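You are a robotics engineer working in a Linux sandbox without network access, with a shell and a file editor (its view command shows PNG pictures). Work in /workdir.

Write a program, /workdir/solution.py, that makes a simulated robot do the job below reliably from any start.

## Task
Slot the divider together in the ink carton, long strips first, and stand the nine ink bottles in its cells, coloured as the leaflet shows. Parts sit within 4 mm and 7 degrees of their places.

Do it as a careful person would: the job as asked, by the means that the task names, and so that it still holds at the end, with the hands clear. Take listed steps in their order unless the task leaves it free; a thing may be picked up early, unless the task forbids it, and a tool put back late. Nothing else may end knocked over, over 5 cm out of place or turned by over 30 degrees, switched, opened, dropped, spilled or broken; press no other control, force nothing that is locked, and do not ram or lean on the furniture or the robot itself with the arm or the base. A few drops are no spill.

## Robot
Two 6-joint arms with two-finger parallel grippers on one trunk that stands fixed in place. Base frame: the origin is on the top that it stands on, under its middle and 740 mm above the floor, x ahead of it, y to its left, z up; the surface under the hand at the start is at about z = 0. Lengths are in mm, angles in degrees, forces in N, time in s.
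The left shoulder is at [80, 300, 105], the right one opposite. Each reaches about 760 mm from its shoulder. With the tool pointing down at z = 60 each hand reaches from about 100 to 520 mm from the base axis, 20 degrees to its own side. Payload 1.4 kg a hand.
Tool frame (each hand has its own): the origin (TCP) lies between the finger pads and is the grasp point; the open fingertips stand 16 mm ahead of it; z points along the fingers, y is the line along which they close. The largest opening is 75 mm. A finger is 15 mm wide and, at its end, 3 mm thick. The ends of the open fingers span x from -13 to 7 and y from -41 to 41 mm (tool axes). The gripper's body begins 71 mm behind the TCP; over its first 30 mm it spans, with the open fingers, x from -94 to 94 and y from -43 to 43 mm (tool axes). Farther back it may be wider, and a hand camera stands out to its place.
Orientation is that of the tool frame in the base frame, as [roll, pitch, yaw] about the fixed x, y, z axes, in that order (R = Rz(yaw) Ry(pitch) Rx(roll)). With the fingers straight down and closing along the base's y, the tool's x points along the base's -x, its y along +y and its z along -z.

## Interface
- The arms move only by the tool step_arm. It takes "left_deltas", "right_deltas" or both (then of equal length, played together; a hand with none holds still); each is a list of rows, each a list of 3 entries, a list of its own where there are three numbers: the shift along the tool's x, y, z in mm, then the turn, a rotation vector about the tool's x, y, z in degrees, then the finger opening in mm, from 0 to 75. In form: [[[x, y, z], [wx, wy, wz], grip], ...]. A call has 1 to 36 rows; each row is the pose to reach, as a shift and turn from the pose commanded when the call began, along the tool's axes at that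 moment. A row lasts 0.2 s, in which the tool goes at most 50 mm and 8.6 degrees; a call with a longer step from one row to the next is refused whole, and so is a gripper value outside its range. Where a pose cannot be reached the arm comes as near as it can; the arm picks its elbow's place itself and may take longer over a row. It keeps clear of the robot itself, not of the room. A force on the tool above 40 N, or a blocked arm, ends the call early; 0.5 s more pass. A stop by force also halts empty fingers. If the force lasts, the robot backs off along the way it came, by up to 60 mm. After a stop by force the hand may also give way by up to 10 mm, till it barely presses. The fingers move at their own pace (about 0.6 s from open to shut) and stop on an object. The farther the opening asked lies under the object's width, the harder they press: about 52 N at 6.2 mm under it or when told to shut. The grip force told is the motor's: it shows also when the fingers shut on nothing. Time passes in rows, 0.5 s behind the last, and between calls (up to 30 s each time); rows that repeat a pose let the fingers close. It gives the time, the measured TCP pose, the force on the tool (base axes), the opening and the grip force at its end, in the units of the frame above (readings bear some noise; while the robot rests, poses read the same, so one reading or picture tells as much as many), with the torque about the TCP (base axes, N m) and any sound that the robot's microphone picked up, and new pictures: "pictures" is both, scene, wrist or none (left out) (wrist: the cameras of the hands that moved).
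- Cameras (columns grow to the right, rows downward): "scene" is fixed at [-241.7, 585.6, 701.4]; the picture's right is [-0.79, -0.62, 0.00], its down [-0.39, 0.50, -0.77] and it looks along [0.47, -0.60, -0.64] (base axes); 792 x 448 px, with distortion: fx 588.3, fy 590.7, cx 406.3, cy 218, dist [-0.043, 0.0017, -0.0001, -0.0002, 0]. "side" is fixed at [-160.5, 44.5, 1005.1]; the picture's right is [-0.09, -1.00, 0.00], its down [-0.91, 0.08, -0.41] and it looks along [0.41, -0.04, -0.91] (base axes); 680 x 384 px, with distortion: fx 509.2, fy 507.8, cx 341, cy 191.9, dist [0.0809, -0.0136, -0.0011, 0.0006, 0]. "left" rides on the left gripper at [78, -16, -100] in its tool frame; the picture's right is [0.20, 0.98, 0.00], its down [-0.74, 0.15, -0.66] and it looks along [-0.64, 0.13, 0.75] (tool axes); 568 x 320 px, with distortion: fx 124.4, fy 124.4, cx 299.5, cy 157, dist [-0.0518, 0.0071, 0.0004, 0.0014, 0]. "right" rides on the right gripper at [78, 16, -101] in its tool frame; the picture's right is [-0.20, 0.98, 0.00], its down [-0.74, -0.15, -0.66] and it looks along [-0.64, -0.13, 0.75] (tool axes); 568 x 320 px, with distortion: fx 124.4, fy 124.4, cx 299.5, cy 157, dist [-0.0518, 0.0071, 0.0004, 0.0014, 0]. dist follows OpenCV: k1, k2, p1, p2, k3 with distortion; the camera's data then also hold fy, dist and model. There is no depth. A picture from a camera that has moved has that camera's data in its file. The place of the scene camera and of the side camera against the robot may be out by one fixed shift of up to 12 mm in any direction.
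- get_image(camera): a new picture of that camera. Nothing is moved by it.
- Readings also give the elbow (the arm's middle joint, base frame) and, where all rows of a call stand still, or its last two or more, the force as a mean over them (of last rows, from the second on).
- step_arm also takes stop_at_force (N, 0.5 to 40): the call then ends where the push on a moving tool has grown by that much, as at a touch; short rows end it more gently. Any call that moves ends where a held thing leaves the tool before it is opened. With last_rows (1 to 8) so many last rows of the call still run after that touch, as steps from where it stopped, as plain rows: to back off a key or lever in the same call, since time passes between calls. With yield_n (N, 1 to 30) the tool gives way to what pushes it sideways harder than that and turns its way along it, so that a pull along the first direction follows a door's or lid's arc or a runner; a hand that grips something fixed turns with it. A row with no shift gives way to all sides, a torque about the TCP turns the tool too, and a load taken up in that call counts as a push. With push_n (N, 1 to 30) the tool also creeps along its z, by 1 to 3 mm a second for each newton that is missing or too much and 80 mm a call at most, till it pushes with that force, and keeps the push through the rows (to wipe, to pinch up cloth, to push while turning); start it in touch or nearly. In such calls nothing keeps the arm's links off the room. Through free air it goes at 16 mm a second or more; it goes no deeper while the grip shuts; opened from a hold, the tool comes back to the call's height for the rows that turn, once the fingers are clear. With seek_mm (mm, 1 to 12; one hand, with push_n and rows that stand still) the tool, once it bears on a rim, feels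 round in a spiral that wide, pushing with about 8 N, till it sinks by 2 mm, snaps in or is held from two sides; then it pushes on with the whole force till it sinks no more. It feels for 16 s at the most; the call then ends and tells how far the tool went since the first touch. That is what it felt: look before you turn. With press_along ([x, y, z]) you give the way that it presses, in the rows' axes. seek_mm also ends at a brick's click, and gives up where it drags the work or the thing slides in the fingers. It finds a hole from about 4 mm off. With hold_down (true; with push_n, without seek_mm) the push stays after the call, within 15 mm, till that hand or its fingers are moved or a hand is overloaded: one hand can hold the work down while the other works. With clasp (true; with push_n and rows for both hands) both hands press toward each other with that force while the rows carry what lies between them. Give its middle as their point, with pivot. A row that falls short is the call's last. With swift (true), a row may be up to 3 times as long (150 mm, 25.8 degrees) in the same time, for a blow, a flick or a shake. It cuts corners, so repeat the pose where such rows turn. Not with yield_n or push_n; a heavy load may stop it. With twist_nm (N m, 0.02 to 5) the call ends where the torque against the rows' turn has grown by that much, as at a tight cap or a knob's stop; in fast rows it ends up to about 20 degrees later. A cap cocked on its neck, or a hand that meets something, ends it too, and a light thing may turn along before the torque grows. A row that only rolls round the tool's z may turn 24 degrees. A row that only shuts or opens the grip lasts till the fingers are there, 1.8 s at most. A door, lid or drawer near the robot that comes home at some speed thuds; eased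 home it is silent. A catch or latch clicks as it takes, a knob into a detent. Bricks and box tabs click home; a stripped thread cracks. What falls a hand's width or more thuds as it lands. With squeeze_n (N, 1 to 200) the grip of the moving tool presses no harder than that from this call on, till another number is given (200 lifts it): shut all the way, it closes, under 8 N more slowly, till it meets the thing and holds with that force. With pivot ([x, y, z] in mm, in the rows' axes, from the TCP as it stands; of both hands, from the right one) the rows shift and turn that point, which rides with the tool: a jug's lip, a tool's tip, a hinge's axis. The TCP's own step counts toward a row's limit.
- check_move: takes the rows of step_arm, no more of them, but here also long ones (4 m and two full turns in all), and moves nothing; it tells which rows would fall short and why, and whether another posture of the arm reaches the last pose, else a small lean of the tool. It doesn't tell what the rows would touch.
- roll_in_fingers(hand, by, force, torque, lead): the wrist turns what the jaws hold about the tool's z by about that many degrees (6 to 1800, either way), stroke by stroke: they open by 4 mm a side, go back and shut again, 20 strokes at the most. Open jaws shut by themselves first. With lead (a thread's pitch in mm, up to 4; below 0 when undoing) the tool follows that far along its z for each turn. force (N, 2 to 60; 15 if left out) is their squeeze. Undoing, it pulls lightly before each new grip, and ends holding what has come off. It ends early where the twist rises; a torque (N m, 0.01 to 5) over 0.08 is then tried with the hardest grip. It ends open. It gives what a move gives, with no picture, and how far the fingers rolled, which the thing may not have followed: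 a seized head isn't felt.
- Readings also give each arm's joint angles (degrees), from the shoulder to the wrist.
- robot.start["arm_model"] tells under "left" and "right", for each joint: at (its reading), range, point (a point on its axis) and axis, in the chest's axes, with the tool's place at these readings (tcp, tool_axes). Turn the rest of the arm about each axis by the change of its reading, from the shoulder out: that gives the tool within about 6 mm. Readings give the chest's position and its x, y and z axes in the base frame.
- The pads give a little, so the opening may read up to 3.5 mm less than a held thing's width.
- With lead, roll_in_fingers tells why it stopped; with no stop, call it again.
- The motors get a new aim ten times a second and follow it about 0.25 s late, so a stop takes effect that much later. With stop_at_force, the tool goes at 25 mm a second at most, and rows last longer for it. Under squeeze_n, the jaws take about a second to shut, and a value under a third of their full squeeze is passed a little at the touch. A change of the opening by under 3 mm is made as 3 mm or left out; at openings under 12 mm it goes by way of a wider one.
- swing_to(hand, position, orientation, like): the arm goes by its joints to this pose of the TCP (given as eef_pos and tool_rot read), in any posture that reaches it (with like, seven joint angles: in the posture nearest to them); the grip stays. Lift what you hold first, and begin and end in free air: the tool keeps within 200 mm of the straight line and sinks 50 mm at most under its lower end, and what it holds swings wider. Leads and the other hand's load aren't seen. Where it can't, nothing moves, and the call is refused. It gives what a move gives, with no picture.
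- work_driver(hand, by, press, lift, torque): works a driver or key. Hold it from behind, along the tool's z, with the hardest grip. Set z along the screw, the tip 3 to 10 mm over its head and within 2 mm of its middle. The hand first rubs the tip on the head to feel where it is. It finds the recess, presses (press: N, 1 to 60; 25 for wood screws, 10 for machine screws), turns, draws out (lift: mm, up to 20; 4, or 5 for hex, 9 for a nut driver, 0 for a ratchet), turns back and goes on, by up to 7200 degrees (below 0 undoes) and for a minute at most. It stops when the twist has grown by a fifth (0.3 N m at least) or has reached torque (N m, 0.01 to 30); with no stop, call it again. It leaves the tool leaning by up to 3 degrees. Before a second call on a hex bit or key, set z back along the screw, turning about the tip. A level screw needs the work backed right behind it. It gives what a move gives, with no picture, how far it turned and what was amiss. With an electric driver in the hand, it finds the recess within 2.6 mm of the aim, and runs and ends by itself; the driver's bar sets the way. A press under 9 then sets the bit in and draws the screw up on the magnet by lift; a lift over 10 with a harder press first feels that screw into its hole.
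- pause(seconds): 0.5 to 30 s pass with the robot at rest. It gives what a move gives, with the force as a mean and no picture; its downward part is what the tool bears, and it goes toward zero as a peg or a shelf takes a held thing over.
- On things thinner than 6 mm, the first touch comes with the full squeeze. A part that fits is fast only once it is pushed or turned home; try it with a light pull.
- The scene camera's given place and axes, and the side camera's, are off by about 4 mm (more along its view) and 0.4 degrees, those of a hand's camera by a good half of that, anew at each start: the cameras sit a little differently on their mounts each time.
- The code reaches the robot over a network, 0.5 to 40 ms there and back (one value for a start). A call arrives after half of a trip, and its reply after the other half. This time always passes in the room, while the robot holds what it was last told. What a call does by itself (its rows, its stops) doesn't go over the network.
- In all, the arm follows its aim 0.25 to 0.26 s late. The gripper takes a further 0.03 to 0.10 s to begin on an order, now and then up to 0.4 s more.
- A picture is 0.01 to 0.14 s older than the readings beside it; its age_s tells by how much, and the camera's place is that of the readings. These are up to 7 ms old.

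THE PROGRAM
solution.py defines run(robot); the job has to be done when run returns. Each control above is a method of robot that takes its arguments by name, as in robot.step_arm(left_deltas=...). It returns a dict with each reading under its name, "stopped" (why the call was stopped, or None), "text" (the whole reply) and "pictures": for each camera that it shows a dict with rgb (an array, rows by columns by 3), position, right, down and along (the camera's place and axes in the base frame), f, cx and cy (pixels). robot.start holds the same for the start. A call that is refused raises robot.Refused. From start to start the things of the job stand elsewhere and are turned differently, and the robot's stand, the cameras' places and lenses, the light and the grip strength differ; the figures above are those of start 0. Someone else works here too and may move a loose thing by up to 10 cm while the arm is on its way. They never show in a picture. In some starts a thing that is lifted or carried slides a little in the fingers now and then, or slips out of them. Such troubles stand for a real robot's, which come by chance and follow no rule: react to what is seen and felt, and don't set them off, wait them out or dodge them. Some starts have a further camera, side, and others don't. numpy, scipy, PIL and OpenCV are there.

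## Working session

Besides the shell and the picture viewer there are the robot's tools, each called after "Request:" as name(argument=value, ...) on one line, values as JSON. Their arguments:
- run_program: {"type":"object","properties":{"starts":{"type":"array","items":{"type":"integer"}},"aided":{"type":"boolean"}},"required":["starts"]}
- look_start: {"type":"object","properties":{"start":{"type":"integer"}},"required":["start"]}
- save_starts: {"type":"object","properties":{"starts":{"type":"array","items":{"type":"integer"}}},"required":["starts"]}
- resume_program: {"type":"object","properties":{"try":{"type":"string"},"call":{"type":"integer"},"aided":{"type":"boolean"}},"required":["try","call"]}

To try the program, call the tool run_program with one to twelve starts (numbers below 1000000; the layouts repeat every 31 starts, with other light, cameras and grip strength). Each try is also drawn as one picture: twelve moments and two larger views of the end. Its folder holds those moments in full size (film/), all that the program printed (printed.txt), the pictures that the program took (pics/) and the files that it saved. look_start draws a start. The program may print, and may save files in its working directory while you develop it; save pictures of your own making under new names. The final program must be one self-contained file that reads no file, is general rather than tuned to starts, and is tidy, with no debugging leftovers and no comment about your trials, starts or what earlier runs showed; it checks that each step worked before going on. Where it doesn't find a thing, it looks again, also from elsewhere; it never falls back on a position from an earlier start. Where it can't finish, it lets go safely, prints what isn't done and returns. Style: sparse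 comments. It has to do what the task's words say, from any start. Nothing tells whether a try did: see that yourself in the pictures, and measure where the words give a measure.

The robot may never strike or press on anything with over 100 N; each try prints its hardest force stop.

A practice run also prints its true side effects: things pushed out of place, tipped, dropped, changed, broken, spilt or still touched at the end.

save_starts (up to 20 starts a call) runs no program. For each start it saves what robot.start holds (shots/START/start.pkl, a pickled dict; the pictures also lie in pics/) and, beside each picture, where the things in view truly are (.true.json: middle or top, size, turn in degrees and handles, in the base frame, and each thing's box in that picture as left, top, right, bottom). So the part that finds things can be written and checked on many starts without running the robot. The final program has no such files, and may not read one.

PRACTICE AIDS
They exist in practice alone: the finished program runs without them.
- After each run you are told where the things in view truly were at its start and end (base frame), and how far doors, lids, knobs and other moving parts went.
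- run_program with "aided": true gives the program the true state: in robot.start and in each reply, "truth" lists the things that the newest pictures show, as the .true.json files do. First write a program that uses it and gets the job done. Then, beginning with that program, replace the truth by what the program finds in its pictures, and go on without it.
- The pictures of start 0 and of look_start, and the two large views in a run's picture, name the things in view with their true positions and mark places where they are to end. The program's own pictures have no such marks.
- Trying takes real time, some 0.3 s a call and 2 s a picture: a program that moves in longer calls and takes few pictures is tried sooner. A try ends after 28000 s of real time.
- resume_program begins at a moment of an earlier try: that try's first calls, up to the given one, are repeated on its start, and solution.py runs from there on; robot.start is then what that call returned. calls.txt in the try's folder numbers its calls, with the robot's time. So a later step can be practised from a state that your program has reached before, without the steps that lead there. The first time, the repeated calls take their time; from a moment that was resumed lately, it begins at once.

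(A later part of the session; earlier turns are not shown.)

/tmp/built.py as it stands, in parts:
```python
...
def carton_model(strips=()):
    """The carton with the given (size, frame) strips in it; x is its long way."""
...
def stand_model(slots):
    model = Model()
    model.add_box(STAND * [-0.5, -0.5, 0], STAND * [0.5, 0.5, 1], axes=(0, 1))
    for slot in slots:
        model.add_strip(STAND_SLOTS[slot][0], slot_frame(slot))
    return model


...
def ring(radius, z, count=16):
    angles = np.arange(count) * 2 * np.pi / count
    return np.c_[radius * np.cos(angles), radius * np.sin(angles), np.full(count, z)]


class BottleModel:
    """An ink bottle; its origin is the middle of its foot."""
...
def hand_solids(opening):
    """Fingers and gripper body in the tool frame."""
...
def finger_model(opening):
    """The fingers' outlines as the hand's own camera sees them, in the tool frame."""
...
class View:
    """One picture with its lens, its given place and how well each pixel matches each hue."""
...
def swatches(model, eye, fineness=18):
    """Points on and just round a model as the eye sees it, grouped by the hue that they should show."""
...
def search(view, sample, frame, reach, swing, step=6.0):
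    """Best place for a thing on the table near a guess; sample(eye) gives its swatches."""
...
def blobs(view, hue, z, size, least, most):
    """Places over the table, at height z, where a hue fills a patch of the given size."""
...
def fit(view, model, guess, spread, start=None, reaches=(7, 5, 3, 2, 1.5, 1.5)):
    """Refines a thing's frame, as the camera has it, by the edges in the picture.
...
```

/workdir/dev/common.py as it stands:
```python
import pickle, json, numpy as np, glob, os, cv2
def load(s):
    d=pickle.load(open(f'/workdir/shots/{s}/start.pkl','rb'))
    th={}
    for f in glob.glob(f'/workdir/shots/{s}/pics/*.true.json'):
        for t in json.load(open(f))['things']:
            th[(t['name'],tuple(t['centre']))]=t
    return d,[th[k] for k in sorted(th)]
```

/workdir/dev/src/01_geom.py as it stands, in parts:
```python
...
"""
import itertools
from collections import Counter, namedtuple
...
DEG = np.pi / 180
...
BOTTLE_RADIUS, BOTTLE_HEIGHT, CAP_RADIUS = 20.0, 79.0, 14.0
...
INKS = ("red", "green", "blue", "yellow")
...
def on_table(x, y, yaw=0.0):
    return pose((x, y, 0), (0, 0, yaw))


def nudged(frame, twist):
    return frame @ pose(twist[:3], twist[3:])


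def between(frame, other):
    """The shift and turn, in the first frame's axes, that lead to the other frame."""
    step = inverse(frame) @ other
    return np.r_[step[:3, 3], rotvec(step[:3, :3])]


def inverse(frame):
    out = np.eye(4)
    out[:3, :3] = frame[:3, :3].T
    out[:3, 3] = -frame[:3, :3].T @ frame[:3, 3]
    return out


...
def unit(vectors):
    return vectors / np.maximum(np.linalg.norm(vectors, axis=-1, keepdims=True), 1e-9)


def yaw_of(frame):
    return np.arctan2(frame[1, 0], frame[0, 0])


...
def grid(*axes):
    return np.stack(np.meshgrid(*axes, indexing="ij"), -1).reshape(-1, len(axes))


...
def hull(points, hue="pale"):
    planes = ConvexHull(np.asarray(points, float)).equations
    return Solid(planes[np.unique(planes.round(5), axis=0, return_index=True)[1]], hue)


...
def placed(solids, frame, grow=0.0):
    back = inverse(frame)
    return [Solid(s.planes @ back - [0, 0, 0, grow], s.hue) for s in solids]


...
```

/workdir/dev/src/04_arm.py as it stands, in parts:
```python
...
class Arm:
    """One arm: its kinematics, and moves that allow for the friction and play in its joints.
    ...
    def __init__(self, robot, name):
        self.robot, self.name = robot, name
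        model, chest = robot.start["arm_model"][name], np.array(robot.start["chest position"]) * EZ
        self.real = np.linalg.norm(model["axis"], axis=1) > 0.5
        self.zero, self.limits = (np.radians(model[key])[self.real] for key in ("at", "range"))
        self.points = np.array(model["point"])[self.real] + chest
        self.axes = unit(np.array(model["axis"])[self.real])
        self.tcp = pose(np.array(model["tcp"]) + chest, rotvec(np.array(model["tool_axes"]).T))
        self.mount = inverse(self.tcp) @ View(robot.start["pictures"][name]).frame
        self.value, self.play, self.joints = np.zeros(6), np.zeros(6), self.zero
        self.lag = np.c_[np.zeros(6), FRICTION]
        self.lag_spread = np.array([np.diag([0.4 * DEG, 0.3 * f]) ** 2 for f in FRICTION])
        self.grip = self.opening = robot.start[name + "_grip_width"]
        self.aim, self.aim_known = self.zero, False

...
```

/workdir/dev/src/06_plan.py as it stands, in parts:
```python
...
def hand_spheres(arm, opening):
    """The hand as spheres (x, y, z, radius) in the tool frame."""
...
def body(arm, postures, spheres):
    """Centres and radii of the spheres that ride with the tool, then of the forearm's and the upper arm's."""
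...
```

Request:
run_program(starts=[0,4,6,7,13,14,16,20,26,28], aided=true)

```text
start 0: the program ran to its end; ended at 65 s after 34 calls; force stops 0; side effects: none; picture: runs/013_start0/film.png
truly, at the start (base frame, mm): ink carton middle [249.0, 81.0, 25.0], turned -94.0 degrees; long divider strip middle [205.0, 268.0, 33.0], turned -73.0 degrees; short divider strip middle [289.0, 294.0, 33.0], turned -73.0 degrees; long divider strip middle [247.0, 281.0, 33.0], turned -73.0 degrees; short divider strip middle [331.0, 307.0, 33.0], turned -73.0 degrees; red ink bottle middle [155.0, -352.0, 40.0], turned 166.0 degrees; green ink bottle middle [111.0, 61.0, 40.0], turned -39.0 degrees; blue ink bottle middle [270.0, -154.0, 40.0], turned 172.0 degrees; green ink bottle middle [354.0, -168.0, 40.0], turned -59.0 degrees; yellow ink bottle middle [379.0, 2.0, 40.0], turned 78.0 degrees; green ink bottle middle [72.0, -153.0, 40.0], turned -4.0 degrees; blue ink bottle middle [328.0, -330.0, 40.0], turned 88.0 degrees; green ink bottle middle [303.0, -246.0, 40.0], turned -103.0 degrees; red ink bottle middle [187.0, -150.0, 40.0], turned -90.0 degrees; strip stand middle [268.0, 288.0, 11.0], turned -73.0 degrees; red plug middle [303.0, 402.0, 7.0], turned -90.0 degrees
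truly, at the end (base frame, mm): ink carton middle [249.0, 81.0, 25.0], turned -94.0 degrees; long divider strip middle [205.0, 268.0, 33.0], turned -73.0 degrees; short divider strip middle [289.0, 294.0, 33.0], turned -73.0 degrees; long divider strip middle [247.0, 281.0, 33.0], turned -73.0 degrees; short divider strip middle [331.0, 307.0, 33.0], turned -73.0 degrees; red ink bottle middle [155.0, -352.0, 40.0], turned 166.0 degrees; green ink bottle middle [111.0, 61.0, 40.0], turned -39.0 degrees; blue ink bottle middle [270.0, -154.0, 40.0], turned 172.0 degrees; green ink bottle middle [354.0, -168.0, 40.0], turned -59.0 degrees; yellow ink bottle middle [379.0, 2.0, 40.0], turned 78.0 degrees; green ink bottle middle [72.0, -153.0, 40.0], turned -4.0 degrees; blue ink bottle middle [328.0, -330.0, 40.0], turned 88.0 degrees; green ink bottle middle [303.0, -246.0, 40.0], turned -103.0 degrees; red ink bottle middle [187.0, -150.0, 40.0], turned -90.0 degrees; red plug middle [303.0, 402.0, 7.0], turned -90.0 degrees; red lead middle [191.0, 445.0, 3.0]
[0.16 0.66 0.25 0.21 0.72 0.6 ] [[-0.22  0.03 -0.56 -0.08 -0.61 -0.15]
 [ 0.29 -0.1   0.66  0.61  0.13  0.83]]

start 4: the program crashed; ended at 1 s after 2 calls; force stops 0; side effects: none; picture: runs/013_start4/film.png
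truly, at the start (base frame, mm): ink carton middle [357.0, -236.0, 25.0], turned -86.0 degrees; long divider strip middle [222.0, -18.0, 33.0], turned -106.0 degrees; short divider strip middle [307.0, -42.0, 33.0], turned -106.0 degrees; long divider strip middle [264.0, -30.0, 33.0], turned -106.0 degrees; short divider strip middle [349.0, -54.0, 33.0], turned -106.0 degrees; red ink bottle middle [156.0, -258.0, 40.0], turned -165.0 degrees; green ink bottle middle [147.0, -487.0, 40.0], turned 117.0 degrees; blue ink bottle middle [217.0, -319.0, 40.0], turned -86.0 degrees; green ink bottle middle [445.0, -375.0, 40.0], turned 73.0 degrees; yellow ink bottle middle [370.0, -426.0, 40.0], turned 178.0 degrees; green ink bottle middle [228.0, -478.0, 40.0], turned -57.0 degrees; blue ink bottle middle [483.0, -561.0, 40.0], turned 155.0 degrees; green ink bottle middle [478.0, -179.0, 40.0], turned 173.0 degrees; red ink bottle middle [364.0, -506.0, 40.0], turned 72.0 degrees; blue plug middle [404.0, 252.0, 7.0], turned -90.0 degrees; blue plug middle [404.0, 338.0, 7.0], turned -90.0 degrees
truly, at the end (base frame, mm): ink carton middle [357.0, -236.0, 25.0], turned -86.0 degrees; long divider strip middle [222.0, -18.0, 33.0], turned -106.0 degrees; short divider strip middle [307.0, -42.0, 33.0], turned -106.0 degrees; long divider strip middle [264.0, -30.0, 33.0], turned -106.0 degrees; short divider strip middle [349.0, -54.0, 33.0], turned -106.0 degrees; red ink bottle middle [156.0, -258.0, 40.0], turned -165.0 degrees; green ink bottle middle [147.0, -487.0, 40.0], turned 117.0 degrees; blue ink bottle middle [217.0, -319.0, 40.0], turned -86.0 degrees; green ink bottle middle [445.0, -375.0, 40.0], turned 73.0 degrees; yellow ink bottle middle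 [370.0, -426.0, 40.0], turned 178.0 degrees; green ink bottle middle [228.0, -478.0, 40.0], turned -57.0 degrees; blue ink bottle middle [483.0, -561.0, 40.0], turned 155.0 degrees; green ink bottle middle [478.0, -179.0, 40.0], turned 173.0 degrees; red ink bottle middle [364.0, -506.0, 40.0], turned 72.0 degrees; blue plug middle [404.0, 252.0, 7.0], turned -90.0 degrees; blue plug middle [404.0, 338.0, 7.0], turned -90.0 degrees
Traceback (most recent call last):
  File "solution.py", line 16, in run
    a.restate_aim(); go(a,post(-25))
                     ~~^^^^^^^^^^^^^
  File "solution.py", line 9, in go
    arm.follow([mid,q],35.); err.append(np.degrees(arm.posture-q))
    ~~~~~~~~~~^^^^^^^^^^^^^
  File "/tmp/built.py", line 689, in follow
    self.send(np.array(aims), **options)
    ~~~~~~~~~^^^^^^^^^^^^^^^^^^^^^^^^^^^
  File "/tmp/built.py", line 662, in send
    reply = self.robot.step_arm(**{self.name + "_deltas": rows}, pictures="none", **options)
Refused: 75.1 is not a number from 0 to 75

start 6: the program ran to its end; ended at 66 s after 34 calls; force stops 0; side effects: none; picture: runs/013_start6/film.png
truly, at the start (base frame, mm): ink carton middle [320.0, 184.0, 25.0], turned -92.0 degrees; long divider strip middle [276.0, 376.0, 33.0], turned -99.0 degrees; short divider strip middle [363.0, 363.0, 33.0], turned -99.0 degrees; long divider strip middle [320.0, 369.0, 33.0], turned -99.0 degrees; short divider strip middle [406.0, 356.0, 33.0], turned -99.0 degrees; red ink bottle middle [182.0, 256.0, 40.0], turned 111.0 degrees; green ink bottle middle [188.0, 116.0, 40.0], turned 40.0 degrees; blue ink bottle middle [275.0, -45.0, 40.0], turned 140.0 degrees; green ink bottle middle [374.0, 20.0, 40.0], turned 95.0 degrees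; yellow ink bottle middle [424.0, -46.0, 40.0], turned 3.0 degrees; green ink bottle middle [81.0, -90.0, 40.0], turned 24.0 degrees; blue ink bottle middle [116.0, 160.0, 40.0], turned 123.0 degrees; green ink bottle middle [378.0, -106.0, 40.0], turned -171.0 degrees; red ink bottle middle [306.0, -209.0, 40.0], turned -172.0 degrees; strip stand middle [341.0, 366.0, 11.0], turned -99.0 degrees; ink carton leaflet middle [546.0, 206.0, 133.0], turned -90.0 degrees
truly, at the end (base frame, mm): ink carton middle [320.0, 184.0, 25.0], turned -92.0 degrees; long divider strip middle [276.0, 376.0, 33.0], turned -99.0 degrees; short divider strip middle [363.0, 363.0, 33.0], turned -99.0 degrees; long divider strip middle [320.0, 369.0, 33.0], turned -99.0 degrees; short divider strip middle [406.0, 356.0, 33.0], turned -99.0 degrees; red ink bottle middle [182.0, 256.0, 40.0], turned 111.0 degrees; green ink bottle middle [188.0, 116.0, 40.0], turned 40.0 degrees; blue ink bottle middle [275.0, -45.0, 40.0], turned 140.0 degrees; green ink bottle middle [374.0, 20.0, 40.0], turned 95.0 degrees; yellow ink bottle middle [424.0, -46.0, 40.0], turned 3.0 degrees; green ink bottle middle [81.0, -90.0, 40.0], turned 24.0 degrees; blue ink bottle middle [116.0, 160.0, 40.0], turned 123.0 degrees; green ink bottle middle [378.0, -106.0, 40.0], turned -171.0 degrees; red ink bottle middle [306.0, -209.0, 40.0], turned -172.0 degrees; strip stand middle [341.0, 366.0, 11.0], turned -99.0 degrees; red plug middle [303.0, 502.0, 7.0], turned -90.0 degrees
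[0.37 0.68 0.27 0.28 0.64 0.71] [[ 0.27 -0.23 -0.02  0.03 -0.27 -0.53]
 [ 0.45  0.08  0.61  0.51 -0.    0.75]]

start 7: the program crashed; ended at 1 s after 2 calls; force stops 0; side effects: none; picture: runs/013_start7/film.png
truly, at the start (base frame, mm): ink carton middle [229.0, -291.0, 25.0], turned 22.0 degrees; long divider strip middle [204.0, -93.0, 33.0], turned -66.0 degrees; short divider strip middle [285.0, -57.0, 33.0], turned -66.0 degrees; long divider strip middle [244.0, -75.0, 33.0], turned -66.0 degrees; short divider strip middle [325.0, -39.0, 33.0], turned -66.0 degrees; red ink bottle middle [353.0, -457.0, 40.0], turned 37.0 degrees; green ink bottle middle [287.0, -460.0, 40.0], turned -177.0 degrees; blue ink bottle middle [255.0, -536.0, 40.0], turned -68.0 degrees; green ink bottle middle [462.0, -408.0, 40.0], turned 71.0 degrees; yellow ink bottle middle [502.0, -577.0, 40.0], turned 42.0 degrees; green ink bottle middle [73.0, -450.0, 40.0], turned -157.0 degrees; blue ink bottle middle [431.0, -240.0, 40.0], turned 135.0 degrees; green ink bottle middle [373.0, -323.0, 40.0], turned -112.0 degrees; red ink bottle middle [286.0, -679.0, 40.0], turned -130.0 degrees; blue plug middle [354.0, 288.0, 7.0], turned -90.0 degrees; blue plug middle [354.0, 202.0, 7.0], turned -90.0 degrees
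truly, at the end (base frame, mm): ink carton middle [229.0, -291.0, 25.0], turned 22.0 degrees; long divider strip middle [204.0, -93.0, 33.0], turned -66.0 degrees; short divider strip middle [285.0, -57.0, 33.0], turned -66.0 degrees; long divider strip middle [244.0, -75.0, 33.0], turned -66.0 degrees; short divider strip middle [325.0, -39.0, 33.0], turned -66.0 degrees; red ink bottle middle [353.0, -457.0, 40.0], turned 37.0 degrees; green ink bottle middle [287.0, -460.0, 40.0], turned -177.0 degrees; blue ink bottle middle [255.0, -536.0, 40.0], turned -68.0 degrees; green ink bottle middle [462.0, -408.0, 40.0], turned 71.0 degrees; yellow ink bottle middle [502.0, -577.0, 40.0], turned 42.0 degrees; green ink bottle middle [73.0, -450.0, 40.0], turned -157.0 degrees; blue ink bottle middle [431.0, -240.0, 40.0], turned 135.0 degrees; green ink bottle middle [373.0, -323.0, 40.0], turned -112.0 degrees; red ink bottle middle [286.0, -679.0, 40.0], turned -130.0 degrees; blue plug middle [354.0, 288.0, 7.0], turned -90.0 degrees; blue plug middle [354.0, 202.0, 7.0], turned -90.0 degrees
Traceback (most recent call last):
  File "solution.py", line 16, in run
    a.restate_aim(); go(a,post(-25))
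                     ~~^^^^^^^^^^^^^
  File "solution.py", line 9, in go
    arm.follow([mid,q],35.); err.append(np.degrees(arm.posture-q))
    ~~~~~~~~~~^^^^^^^^^^^^^
  File "/tmp/built.py", line 689, in follow
    self.send(np.array(aims), **options)
    ~~~~~~~~~^^^^^^^^^^^^^^^^^^^^^^^^^^^
  File "/tmp/built.py", line 662, in send
    reply = self.robot.step_arm(**{self.name + "_deltas": rows}, pictures="none", **options)
Refused: 75.1 is not a number from 0 to 75

start 13: the program ran to its end; ended at 65 s after 34 calls; force stops 0; side effects: none; picture: runs/013_start13/film.png
truly, at the start (base frame, mm): ink carton middle [408.0, -355.0, 25.0], turned 83.0 degrees; long divider strip middle [240.0, 3.0, 33.0], turned -106.0 degrees; short divider strip middle [325.0, -22.0, 33.0], turned -106.0 degrees; long divider strip middle [283.0, -10.0, 33.0], turned -106.0 degrees; short divider strip middle [367.0, -34.0, 33.0], turned -106.0 degrees; red ink bottle middle [622.0, -580.0, 40.0], turned 1.0 degrees; green ink bottle middle [209.0, -332.0, 40.0], turned -64.0 degrees; blue ink bottle middle [128.0, -428.0, 40.0], turned -137.0 degrees; green ink bottle middle [510.0, -137.0, 40.0], turned 142.0 degrees; yellow ink bottle middle [508.0, -616.0, 40.0], turned 92.0 degrees; green ink bottle middle [211.0, -230.0, 40.0], turned -179.0 degrees; blue ink bottle middle [219.0, -148.0, 40.0], turned -46.0 degrees; green ink bottle middle [409.0, -186.0, 40.0], turned 64.0 degrees; red ink bottle middle [209.0, -476.0, 40.0], turned 145.0 degrees; blue plug middle [404.0, 252.0, 7.0], turned -90.0 degrees; blue plug middle [404.0, 338.0, 7.0], turned -90.0 degrees
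truly, at the end (base frame, mm): ink carton middle [408.0, -355.0, 25.0], turned 83.0 degrees; long divider strip middle [240.0, 3.0, 33.0], turned -106.0 degrees; short divider strip middle [325.0, -22.0, 33.0], turned -106.0 degrees; long divider strip middle [283.0, -10.0, 33.0], turned -106.0 degrees; short divider strip middle [367.0, -34.0, 33.0], turned -106.0 degrees; red ink bottle middle [622.0, -580.0, 40.0], turned 1.0 degrees; green ink bottle middle [209.0, -332.0, 40.0], turned -64.0 degrees; blue ink bottle middle [128.0, -428.0, 40.0], turned -137.0 degrees; green ink bottle middle [510.0, -137.0, 40.0], turned 142.0 degrees; yellow ink bottle middle [508.0, -616.0, 40.0], turned 92.0 degrees; green ink bottle middle [211.0, -230.0, 40.0], turned -179.0 degrees; blue ink bottle middle [219.0, -148.0, 40.0], turned -46.0 degrees; green ink bottle middle [409.0, -186.0, 40.0], turned 64.0 degrees; red ink bottle middle [209.0, -476.0, 40.0], turned 145.0 degrees; blue lead middle [291.0, 295.0, 3.0]; blue plug middle [404.0, 338.0, 7.0], turned -90.0 degrees
[0.22 0.61 0.27 0.22 0.79 0.65] [[ 0.14  0.05 -0.28 -0.15 -0.54 -0.36]
 [ 0.25  0.07  0.58  0.47  0.06  1.01]]

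start 14: the program crashed; ended at 1 s after 2 calls; force stops 0; side effects: none; picture: runs/013_start14/film.png
truly, at the start (base frame, mm): ink carton middle [244.0, -81.0, 25.0], turned -79.0 degrees; long divider strip middle [210.0, 148.0, 33.0], turned -86.0 degrees; short divider strip middle [298.0, 154.0, 33.0], turned -86.0 degrees; long divider strip middle [254.0, 151.0, 33.0], turned -86.0 degrees; short divider strip middle [342.0, 157.0, 33.0], turned -86.0 degrees; red ink bottle middle [402.0, -389.0, 40.0], turned -120.0 degrees; green ink bottle middle [255.0, -237.0, 40.0], turned -96.0 degrees; blue ink bottle middle [329.0, -374.0, 40.0], turned 32.0 degrees; green ink bottle middle [397.0, -95.0, 40.0], turned -11.0 degrees; yellow ink bottle middle [406.0, -305.0, 40.0], turned -124.0 degrees; green ink bottle middle [112.0, -126.0, 40.0], turned 168.0 degrees; blue ink bottle middle [63.0, 83.0, 40.0], turned -26.0 degrees; green ink bottle middle [388.0, -200.0, 40.0], turned -118.0 degrees; red ink bottle middle [93.0, -2.0, 40.0], turned -24.0 degrees; red plug middle [303.0, 302.0, 7.0], turned -90.0 degrees; red plug middle [303.0, 388.0, 7.0], turned -90.0 degrees
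truly, at the end (base frame, mm): ink carton middle [244.0, -81.0, 25.0], turned -79.0 degrees; long divider strip middle [210.0, 148.0, 33.0], turned -86.0 degrees; short divider strip middle [298.0, 154.0, 33.0], turned -86.0 degrees; long divider strip middle [254.0, 151.0, 33.0], turned -86.0 degrees; short divider strip middle [342.0, 157.0, 33.0], turned -86.0 degrees; red ink bottle middle [402.0, -389.0, 40.0], turned -120.0 degrees; green ink bottle middle [255.0, -237.0, 40.0], turned -96.0 degrees; blue ink bottle middle [329.0, -374.0, 40.0], turned 32.0 degrees; green ink bottle middle [397.0, -95.0, 40.0], turned -11.0 degrees; yellow ink bottle middle [406.0, -305.0, 40.0], turned -124.0 degrees; green ink bottle middle [112.0, -126.0, 40.0], turned 168.0 degrees; blue ink bottle middle [63.0, 83.0, 40.0], turned -26.0 degrees; green ink bottle middle [388.0, -200.0, 40.0], turned -118.0 degrees; red ink bottle middle [93.0, -2.0, 40.0], turned -24.0 degrees; red plug middle [303.0, 302.0, 7.0], turned -90.0 degrees; red plug middle [303.0, 388.0, 7.0], turned -90.0 degrees
Traceback (most recent call last):
  File "solution.py", line 16, in run
    a.restate_aim(); go(a,post(-25))
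                     ~~^^^^^^^^^^^^^
  File "solution.py", line 9, in go
    arm.follow([mid,q],35.); err.append(np.degrees(arm.posture-q))
    ~~~~~~~~~~^^^^^^^^^^^^^
  File "/tmp/built.py", line 689, in follow
    self.send(np.array(aims), **options)
    ~~~~~~~~~^^^^^^^^^^^^^^^^^^^^^^^^^^^
  File "/tmp/built.py", line 662, in send
    reply = self.robot.step_arm(**{self.name + "_deltas": rows}, pictures="none", **options)
Refused: 75.1 is not a number from 0 to 75

start 16: the program ran to its end; ended at 66 s after 34 calls; force stops 0; side effects: none; picture: runs/013_start16/film.png
truly, at the start (base frame, mm): ink carton middle [365.0, -235.0, 25.0], turned -101.0 degrees; long divider strip middle [315.0, -52.0, 33.0], turned -69.0 degrees; short divider strip middle [397.0, -20.0, 33.0], turned -69.0 degrees; long divider strip middle [356.0, -36.0, 33.0], turned -69.0 degrees; short divider strip middle [438.0, -4.0, 33.0], turned -69.0 degrees; red ink bottle middle [497.0, -212.0, 40.0], turned -104.0 degrees; green ink bottle middle [199.0, -251.0, 40.0], turned -179.0 degrees; blue ink bottle middle [160.0, -349.0, 40.0], turned 134.0 degrees; green ink bottle middle [362.0, -464.0, 40.0], turned -154.0 degrees; yellow ink bottle middle [392.0, -538.0, 40.0], turned -93.0 degrees; green ink bottle middle [361.0, -616.0, 40.0], turned 108.0 degrees; blue ink bottle middle [226.0, -186.0, 40.0], turned 107.0 degrees; green ink bottle middle [429.0, -379.0, 40.0], turned 87.0 degrees; red ink bottle middle [168.0, -468.0, 40.0], turned 138.0 degrees; blue plug middle [404.0, 252.0, 7.0], turned -90.0 degrees; blue plug middle [404.0, 338.0, 7.0], turned -90.0 degrees
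truly, at the end (base frame, mm): ink carton middle [365.0, -235.0, 25.0], turned -101.0 degrees; long divider strip middle [315.0, -52.0, 33.0], turned -69.0 degrees; short divider strip middle [397.0, -20.0, 33.0], turned -69.0 degrees; long divider strip middle [356.0, -36.0, 33.0], turned -69.0 degrees; short divider strip middle [438.0, -4.0, 33.0], turned -69.0 degrees; red ink bottle middle [497.0, -212.0, 40.0], turned -104.0 degrees; green ink bottle middle [199.0, -251.0, 40.0], turned -179.0 degrees; blue ink bottle middle [160.0, -349.0, 40.0], turned 134.0 degrees; green ink bottle middle [362.0, -464.0, 40.0], turned -154.0 degrees; yellow ink bottle middle [392.0, -538.0, 40.0], turned -93.0 degrees; green ink bottle middle [361.0, -616.0, 40.0], turned 108.0 degrees; blue ink bottle middle [226.0, -186.0, 40.0], turned 107.0 degrees; green ink bottle middle [429.0, -379.0, 40.0], turned 87.0 degrees; red ink bottle middle [168.0, -468.0, 40.0], turned 138.0 degrees; blue lead middle [291.0, 295.0, 3.0]; blue plug middle [404.0, 338.0, 7.0], turned -90.0 degrees
[0.12 0.37 0.25 0.33 0.35 0.67] [[ 0.05  0.15 -0.39  0.43 -0.05 -0.61]
 [ 0.32  0.26  0.9   0.4   0.22  0.8 ]]

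start 20: the program ran to its end; ended at 66 s after 34 calls; force stops 0; side effects: none; picture: runs/013_start20/film.png
truly, at the start (base frame, mm): ink carton middle [199.0, 170.0, 25.0], turned 168.0 degrees; long divider strip middle [165.0, 409.0, 33.0], turned -126.0 degrees; short divider strip middle [237.0, 357.0, 33.0], turned -126.0 degrees; long divider strip middle [201.0, 383.0, 33.0], turned -126.0 degrees; short divider strip middle [272.0, 332.0, 33.0], turned -126.0 degrees; red ink bottle middle [210.0, -93.0, 40.0], turned -139.0 degrees; green ink bottle middle [57.0, -98.0, 40.0], turned -18.0 degrees; blue ink bottle middle [299.0, -138.0, 40.0], turned 112.0 degrees; green ink bottle middle [343.0, 79.0, 40.0], turned 4.0 degrees; yellow ink bottle middle [466.0, -179.0, 40.0], turned -141.0 degrees; green ink bottle middle [170.0, -22.0, 40.0], turned -102.0 degrees; blue ink bottle middle [399.0, 280.0, 40.0], turned 125.0 degrees; green ink bottle middle [397.0, -18.0, 40.0], turned -168.0 degrees; red ink bottle middle [253.0, -272.0, 40.0], turned -101.0 degrees; ink carton leaflet middle [559.0, 161.0, 133.0], turned -86.0 degrees; strip stand middle [219.0, 370.0, 11.0], turned -126.0 degrees
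truly, at the end (base frame, mm): ink carton middle [199.0, 170.0, 25.0], turned 168.0 degrees; long divider strip middle [165.0, 409.0, 33.0], turned -126.0 degrees; short divider strip middle [237.0, 357.0, 33.0], turned -126.0 degrees; long divider strip middle [201.0, 383.0, 33.0], turned -126.0 degrees; short divider strip middle [272.0, 332.0, 33.0], turned -126.0 degrees; red ink bottle middle [210.0, -93.0, 40.0], turned -139.0 degrees; green ink bottle middle [57.0, -98.0, 40.0], turned -18.0 degrees; blue ink bottle middle [299.0, -138.0, 40.0], turned 112.0 degrees; green ink bottle middle [343.0, 79.0, 40.0], turned 4.0 degrees; yellow ink bottle middle [466.0, -179.0, 40.0], turned -141.0 degrees; green ink bottle middle [170.0, -22.0, 40.0], turned -102.0 degrees; blue ink bottle middle [399.0, 280.0, 40.0], turned 125.0 degrees; green ink bottle middle [397.0, -18.0, 40.0], turned -168.0 degrees; red ink bottle middle [253.0, -272.0, 40.0], turned -101.0 degrees; strip stand middle [219.0, 370.0, 11.0], turned -126.0 degrees; red plug middle [303.0, 502.0, 7.0], turned -90.0 degrees
[0.18 0.66 0.19 0.21 0.52 0.56] [[-0.18 -0.02 -0.26 -0.16 -0.25 -0.66]
 [ 0.4  -0.07  0.56  0.45  0.17  0.77]]

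start 26: the program ran to its end; ended at 66 s after 34 calls; force stops 0; side effects: none; picture: runs/013_start26/film.png
truly, at the start (base frame, mm): ink carton middle [396.0, -313.0, 25.0], turned 177.0 degrees; long divider strip middle [210.0, -143.0, 33.0], turned -93.0 degrees; short divider strip middle [297.0, -148.0, 33.0], turned -93.0 degrees; long divider strip middle [253.0, -145.0, 33.0], turned -93.0 degrees; short divider strip middle [341.0, -150.0, 33.0], turned -93.0 degrees; red ink bottle middle [262.0, -621.0, 40.0], turned -127.0 degrees; green ink bottle middle [192.0, -365.0, 40.0], turned 139.0 degrees; blue ink bottle middle [448.0, -752.0, 40.0], turned -92.0 degrees; green ink bottle middle [464.0, -486.0, 40.0], turned -168.0 degrees; yellow ink bottle middle [379.0, -559.0, 40.0], turned -142.0 degrees; green ink bottle middle [246.0, -272.0, 40.0], turned 68.0 degrees; blue ink bottle middle [268.0, -492.0, 40.0], turned -153.0 degrees; green ink bottle middle [605.0, -562.0, 40.0], turned -130.0 degrees; red ink bottle middle [131.0, -535.0, 40.0], turned -138.0 degrees; blue plug middle [404.0, 238.0, 7.0], turned -90.0 degrees; blue plug middle [404.0, 152.0, 7.0], turned -90.0 degrees
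truly, at the end (base frame, mm): ink carton middle [396.0, -313.0, 25.0], turned 177.0 degrees; long divider strip middle [210.0, -143.0, 33.0], turned -93.0 degrees; short divider strip middle [297.0, -148.0, 33.0], turned -93.0 degrees; long divider strip middle [253.0, -145.0, 33.0], turned -93.0 degrees; short divider strip middle [341.0, -150.0, 33.0], turned -93.0 degrees; red ink bottle middle [262.0, -621.0, 40.0], turned -127.0 degrees; green ink bottle middle [192.0, -365.0, 40.0], turned 139.0 degrees; blue ink bottle middle [448.0, -752.0, 40.0], turned -92.0 degrees; green ink bottle middle [464.0, -486.0, 40.0], turned -168.0 degrees; yellow ink bottle middle [379.0, -559.0, 40.0], turned -142.0 degrees; green ink bottle middle [246.0, -272.0, 40.0], turned 68.0 degrees; blue ink bottle middle [268.0, -492.0, 40.0], turned -153.0 degrees; green ink bottle middle [605.0, -562.0, 40.0], turned -130.0 degrees; red ink bottle middle [131.0, -535.0, 40.0], turned -138.0 degrees; blue lead middle [291.0, 195.0, 3.0]; blue plug middle [404.0, 238.0, 7.0], turned -90.0 degrees
[0.24 0.59 0.33 0.25 0.3  0.71] [[ 0.1  -0.06 -0.25 -0.02  0.2  -0.23]
 [ 0.33  0.31  0.75  0.36  0.49  0.86]]

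start 28: the program ran to its end; ended at 66 s after 34 calls; force stops 0; side effects: none; picture: runs/013_start28/film.png
truly, at the start (base frame, mm): ink carton middle [414.0, -388.0, 25.0], turned 177.0 degrees; long divider strip middle [261.0, -140.0, 33.0], turned -79.0 degrees; short divider strip middle [347.0, -123.0, 33.0], turned -79.0 degrees; long divider strip middle [304.0, -131.0, 33.0], turned -79.0 degrees; short divider strip middle [390.0, -114.0, 33.0], turned -79.0 degrees; red ink bottle middle [110.0, -511.0, 40.0], turned -149.0 degrees; green ink bottle middle [273.0, -361.0, 40.0], turned -49.0 degrees; blue ink bottle middle [296.0, -691.0, 40.0], turned 57.0 degrees; green ink bottle middle [409.0, -527.0, 40.0], turned -78.0 degrees; yellow ink bottle middle [357.0, -614.0, 40.0], turned -77.0 degrees; green ink bottle middle [149.0, -364.0, 40.0], turned 92.0 degrees; blue ink bottle middle [265.0, -272.0, 40.0], turned 148.0 degrees; green ink bottle middle [478.0, -539.0, 40.0], turned 69.0 degrees; red ink bottle middle [225.0, -572.0, 40.0], turned 174.0 degrees; blue plug middle [404.0, 238.0, 7.0], turned -90.0 degrees; blue plug middle [404.0, 152.0, 7.0], turned -90.0 degrees
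truly, at the end (base frame, mm): ink carton middle [414.0, -388.0, 25.0], turned 177.0 degrees; long divider strip middle [261.0, -140.0, 33.0], turned -79.0 degrees; short divider strip middle [347.0, -123.0, 33.0], turned -79.0 degrees; long divider strip middle [304.0, -131.0, 33.0], turned -79.0 degrees; short divider strip middle [390.0, -114.0, 33.0], turned -79.0 degrees; red ink bottle middle [110.0, -511.0, 40.0], turned -149.0 degrees; green ink bottle middle [273.0, -361.0, 40.0], turned -49.0 degrees; blue ink bottle middle [296.0, -691.0, 40.0], turned 57.0 degrees; green ink bottle middle [409.0, -527.0, 40.0], turned -78.0 degrees; yellow ink bottle middle [357.0, -614.0, 40.0], turned -77.0 degrees; green ink bottle middle [149.0, -364.0, 40.0], turned 92.0 degrees; blue ink bottle middle [265.0, -272.0, 40.0], turned 148.0 degrees; green ink bottle middle [478.0, -539.0, 40.0], turned 69.0 degrees; red ink bottle middle [225.0, -572.0, 40.0], turned 174.0 degrees; blue lead middle [291.0, 195.0, 3.0]; blue plug middle [404.0, 238.0, 7.0], turned -90.0 degrees
[0.2  0.53 0.13 0.21 0.22 0.6 ] [[-0.1  -0.12  0.   -0.38 -0.15 -0.47]
 [ 0.36  0.23  0.72  0.4   0.46  0.89]]
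```

```bash
cd /workdir/dev; sed -i 's/self.grip = self.opening = robot.start\[name + "_grip_width"\]/self.grip = self.opening = 75.0/' src/04_arm.py
mv src/06_plan.py src/05_plan.py
cat > src/06_scene.py <<'E'

# ---------------------------------------------------------------- what stands where

BOTTLES = {ink: BottleModel(ink) for ink in INKS}
BOTTLE_BULK = [hull(np.vstack([ring(21.5, 0, 8), ring(21.5, 50, 8), ring(15.2, 61, 8)])),
               hull(np.vstack([ring(15.2, 0, 8), ring(15.2, BOTTLE_HEIGHT, 8)]))]
POLE = [hull(np.vstack([ring(55, 0, 8), ring(55, 85, 8)])), hull(np.vstack([ring(38, 0, 8), ring(32, 900, 8)]))]
UNKNOWN = np.array([60.0, 60.0, 15 * DEG])


class Thing:
    """Something that stands on the table; value holds its x, y and yaw."""

    def __init__(self, name, model, frame):
        self.name, self.model, self.contents, self.votes = name, model, [], 0.0
        self.value = np.array([frame[0, 3], frame[1, 3], yaw_of(frame)])

    @property
    def frame(self):
        return on_table(*self.value)

    def bulk(self):
        return placed(BOTTLE_BULK if self.name in INKS else self.model.solids + self.contents, self.frame)

    def sample(self, eye):
        return swatches(self.model, eye)


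class FixedCamera:
    """value holds the shift and turn of its true place from the given one."""

    def __init__(self, name, picture):
        self.name, self.given, self.value = name, View(picture).frame, np.zeros(6)

    def camera(self, change=0.0):
        return nudged(self.given, self.value + change)


def arm_bulk(arm):
    centres, radii = body(arm, arm.posture, hand_spheres(arm, arm.opening))
    points = centres[:, None] + radii[:, None, None] * unit(grid(*[(-1, 1)] * 3)) * 1.3
    return [hull(points[part].reshape(-1, 3)) for part in (np.s_[:-14], np.s_[-14:-11], np.s_[-12:-6], np.s_[-7:])]


class Scene:
    """One Kalman filter over the things' places, the arms' joint errors and the fixed cameras' errors."""

    def __init__(self, robot):
        self.robot, self.rows, self.spread = robot, {}, np.zeros((0, 0))
        self.arms = [Arm(robot, name) for name in ("left", "right")]
        self.cameras = [FixedCamera(name, picture) for name, picture in robot.start["pictures"].items()
                        if name not in ("left", "right")]
        for arm in self.arms:
            self.add(arm, np.radians([1.5, 2, 2, 2, 2, 1.5]))
        for camera in self.cameras:
            self.add(camera, [7.0] * 3 + [0.4 * DEG] * 3)
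        self.pictured = {arm: arm.joints for arm in self.arms}
        self.mounts = {arm: [] for arm in self.arms}
        self.held = {arm: [] for arm in self.arms}
        self.things, self.carton, self.stand = [], None, None
        self.leaflet, self.leaflet_score, self.charts = None, 0.0, Counter()

    @property
    def bottles(self):
        return [thing for thing in self.things if thing.name in INKS]

    def add(self, member, sigmas):
        self.rows[member] = len(self.spread) + np.arange(len(sigmas))
        self.spread = np.pad(self.spread, (0, len(sigmas)))
        self.loosen(member, sigmas)

    def loosen(self, member, sigmas):
        self.spread[self.rows[member], self.rows[member]] += np.square(sigmas)

    def look(self, eye):
        return self.view(eye, self.robot.get_image(camera=eye.name)["pictures"][eye.name])

    def view(self, eye, picture):
        view = View(picture)
        view.eye = eye
        if eye in self.arms:
            # The links flex by a share of the joints' travel.
            self.loosen(eye, np.hypot(0.05 * DEG, 0.012 * (eye.joints - self.pictured[eye])))
            self.pictured[eye] = eye.joints
            if eye.opening > 70:
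                self.find_fingers(view, eye)
        self.prepare(view)
        return view

    def find_fingers(self, view, arm):
        """Sets the camera's place on the hand by where it sees the open fingers."""
        spread = np.diag([3.0] * 3 + [0.001] * 3) ** 2
        found = fit(view, finger_model(75.0), inverse(arm.mount), spread, reaches=(4, 3, 2, 1.5))
        if found.support > 0.55:
            self.mounts[arm].append(inverse(found.frame)[:3, 3])
            arm.mount[:3, 3] = np.median(self.mounts[arm], 0)

    def prepare(self, view, thing=None):
        """Brings the view's place up to date, and lists what may hide the thing in it."""
        view.frame = view.eye.camera()
        solids = POLE + [solid for other in self.things if other is not thing for solid in other.bulk()]
        for arm in self.arms:
            own = hand_solids(arm.opening) + self.held[arm]
            solids = solids + (placed(own, arm.frame, 2.0) if arm is view.eye else arm_bulk(arm))
        view.in_front = placed(solids, inverse(view.frame))

    def observe(self, view, thing, start=None, least=0.5):
        """Fits the thing's model to the picture and takes the result in; False if it does not fit."""
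        def relative(change):
            return inverse(view.eye.camera(change[:6])) @ on_table(*(thing.value + change[6:]))

        self.prepare(view, thing)
        guess, rows = relative(np.zeros(9)), np.r_[self.rows[view.eye], self.rows[thing]]
        slopes = np.stack([between(guess, relative(d)) for d in np.eye(9) * 1e-4], -1) * 1e4
        distance = np.linalg.norm(guess[:3, 3])
        blur = (0.3 if thing.name in INKS else 0.1) * DEG + distance / (20 * view.focal[0] * 15)
        noise = np.r_[np.full(3, 0.2 * distance / view.focal[0]), np.full(3, blur)]
        spread = slopes @ self.spread[np.ix_(rows, rows)] @ slopes.T + np.diag(noise ** 2)
        found = fit(view, thing.model, guess, spread, None if start is None else inverse(view.frame) @ start)
        self.last = found
        if found.support < least or found.count < 12:
            return False
        gain = self.spread[:, rows] @ slopes.T @ np.linalg.inv(spread)
        change = gain @ between(guess, found.frame)
        self.spread -= gain @ (spread - np.linalg.inv(np.linalg.inv(spread) + found.information)) @ gain.T
        for member, own in self.rows.items():
            member.value = member.value + change[own]
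        return True

    def enter(self, view, thing):
        """Takes a newly seen thing in, if its model fits."""
        self.add(thing, UNKNOWN)
        if self.observe(view, thing):
            self.things.append(thing)
            return thing
        return None

    def spot_boxes(self, view):
        for name, model, swing in [("carton", carton_model(), 90 * DEG), ("stand", stand_model(range(4)), 180 * DEG)]:
            thing = getattr(self, name)
            self.prepare(view, thing)
            if thing:
                start, score = search(view, thing.sample, thing.frame, 50, 10 * DEG)
                print('   ',name,'again %.2f'%score,start[:2,3]-thing.value[:2],end=' ')
                if score > 0.6:
                    print(self.observe(view, thing, start),'%.2f %d'%self.last[2:],end='')
                print()
                continue
            sample = functools.partial(swatches, model)
            options = [search(view, sample, on_table(*place), 45, swing, 9.0)
                       for place in blobs(view, "card", 30, 110, 0.35, 3)]
            print('   ',name,[('%.2f'%s,f[:2,3].round()) for f,s in options])
            frame, score = max(options, key=lambda option: option[1], default=(None, 0))
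            if score > 0.68:
                setattr(self, name, self.enter(view, Thing(name, model, frame)))
                print('   ','%.2f %d'%self.last[2:])
E
sed -i 's/^import itertools/import functools\nimport itertools/' src/01_geom.py
cat > surv.py <<'E'
from lib import *
from common import load
import types,time,sys,pickle,glob
def truth(s):
    d,t=load(s)
    c=[x for x in t if x['name']=='ink carton'][0]; C=np.r_[c['centre'][:2],c['yaw']*DEG]
    B=[(x['name'].split()[0],np.array(x['centre'][:2])) for x in t if 'bottle' in x['name']]
    L=[x for x in t if 'long' in x['name']]; Sh=[x for x in t if 'short' in x['name']]
    a=np.mean([x['centre'] for x in L],0); b=np.mean([x['centre'] for x in Sh],0)
    return C,np.r_[((a+b)/2)[:2],np.arctan2(*(b-a)[1::-1])-np.pi/2],B
def replay(s,skip=()):
    start,log=pickle.load(open(f'../runs/013_start{s}/log.pkl','rb'))
    sc=Scene(types.SimpleNamespace(start=start))
    def views(which):
        for k in which:
            name,st,p=log[k]
            if name in skip: continue
            for a in sc.arms: a.joints,a.play,a.opening=st[a.name]
            eye=[e for e in sc.arms+sc.cameras if e.name==name][0]
            yield k,sc.view(eye,p)
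    return sc,views
if __name__=='__main__':
  for s in map(int,sys.argv[1:]):
    C,S,B=truth(s); sc,views=replay(s); print('start',s,C,S)
    for k,v in views([0,1,2,3,4,8,9,10]):
        t0=time.time(); print(k,v.eye.name); sc.spot_boxes(v)
    print(sc.carton.value-C,sc.stand.value-S,time.time()-t0,[np.degrees(a.value) for a in sc.arms])
E
python3 surv.py 0 13
```

```text
start 0 [249.    81.    -1.64] [268.   287.5   -1.27]
0 scene
    carton [('0.45', array([259.,  88.])), ('0.52', array([214., 329.]))]
    stand [('0.42', array([352., 107.])), ('0.71', array([276., 299.]))]
    0.84 139
1 side
    carton [('0.78', array([256.,  81.])), ('0.61', array([272., 284.])), ('0.39', array([591., 156.]))]
    1.00 182
    stand again 0.88 [-2.4 -6. ] True 0.91 329
2 left
    carton again 0.48 [15.36  2.64] 
    stand again 0.78 [-6.48  2.4 ] True 0.72 202
3 left
    carton again 0.82 [-1.44 -5.04] True 0.98 236
    stand again 0.88 [ 0.96 -0.96] True 0.68 223
4 left
    carton again 0.76 [-1.44 -1.44] True 0.98 226
    stand again 0.71 [-1.92 -1.2 ] True 0.65 111
8 right
    carton again 0.42 [ 54.48 -64.08] 
    stand again 0.40 [-64.08 -64.08] 
9 right
    carton again 0.77 [ -2.4  -17.04] True 0.86 187
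    stand again 0.67 [-5.76  0.48] True 0.85 125
10 right
    carton again 0.64 [5.04 7.44] True 0.83 180
    stand again 0.64 [0.96 4.08] True 0.80 154
[-2.36 -2.09  0.01] [-1.8  -1.23 -0.  ] 0.5463352203369141 [array([ 0.51,  0.01, -0.06,  0.58, -0.11,  1.02]), array([-1.2 , -0.6 ,  0.58,  0.76, -2.69,  0.93])]
start 13 [ 408.   -355.      1.45] [303.75 -15.75  -1.85]
0 scene
    carton [('0.76', array([ 401., -352.])), ('0.62', array([289., -12.]))]
    1.00 224
    stand [('0.59', array([ 406., -408.])), ('0.86', array([294.,  -8.]))]
    0.91 181
1 side
    carton again 0.63 [ 8.4  -2.64] True 1.00 141
    stand again 0.81 [0.   4.56] True 0.81 166
2 left
    carton again 0.40 [-64.08 -64.08] 
    stand again 0.43 [17.28 42.72] 
3 left
    carton again 0.67 [-44.16  55.92] True 0.80 202
    stand again 0.82 [ 4.56 -0.96] True 0.91 125
4 left
    carton again 0.65 [-1.44  5.52] True 0.80 184
    stand again 0.80 [3.36 5.04] True 0.95 133
8 right
    carton again 0.70 [-26.64  10.56] True 0.99 167
    stand again 0.43 [ -1.68 -34.08] 
9 right
    carton again 0.72 [-3.6  -4.32] True 0.99 160
    stand again 0.78 [-2.4  -0.48] True 0.85 160
10 right
    carton again 0.54 [-9.12  6.  ] 
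    stand again 0.80 [0.   4.32] True 0.82 128
[10.19  0.17 -0.01] [10.83  0.97 -0.  ] 0.43192172050476074 [array([-0.57, -0.5 , -0.34, -1.91, -0.4 ,  0.85]), array([-0.26, -0.71,  0.31, -2.52,  0.04,  0.73])]
```

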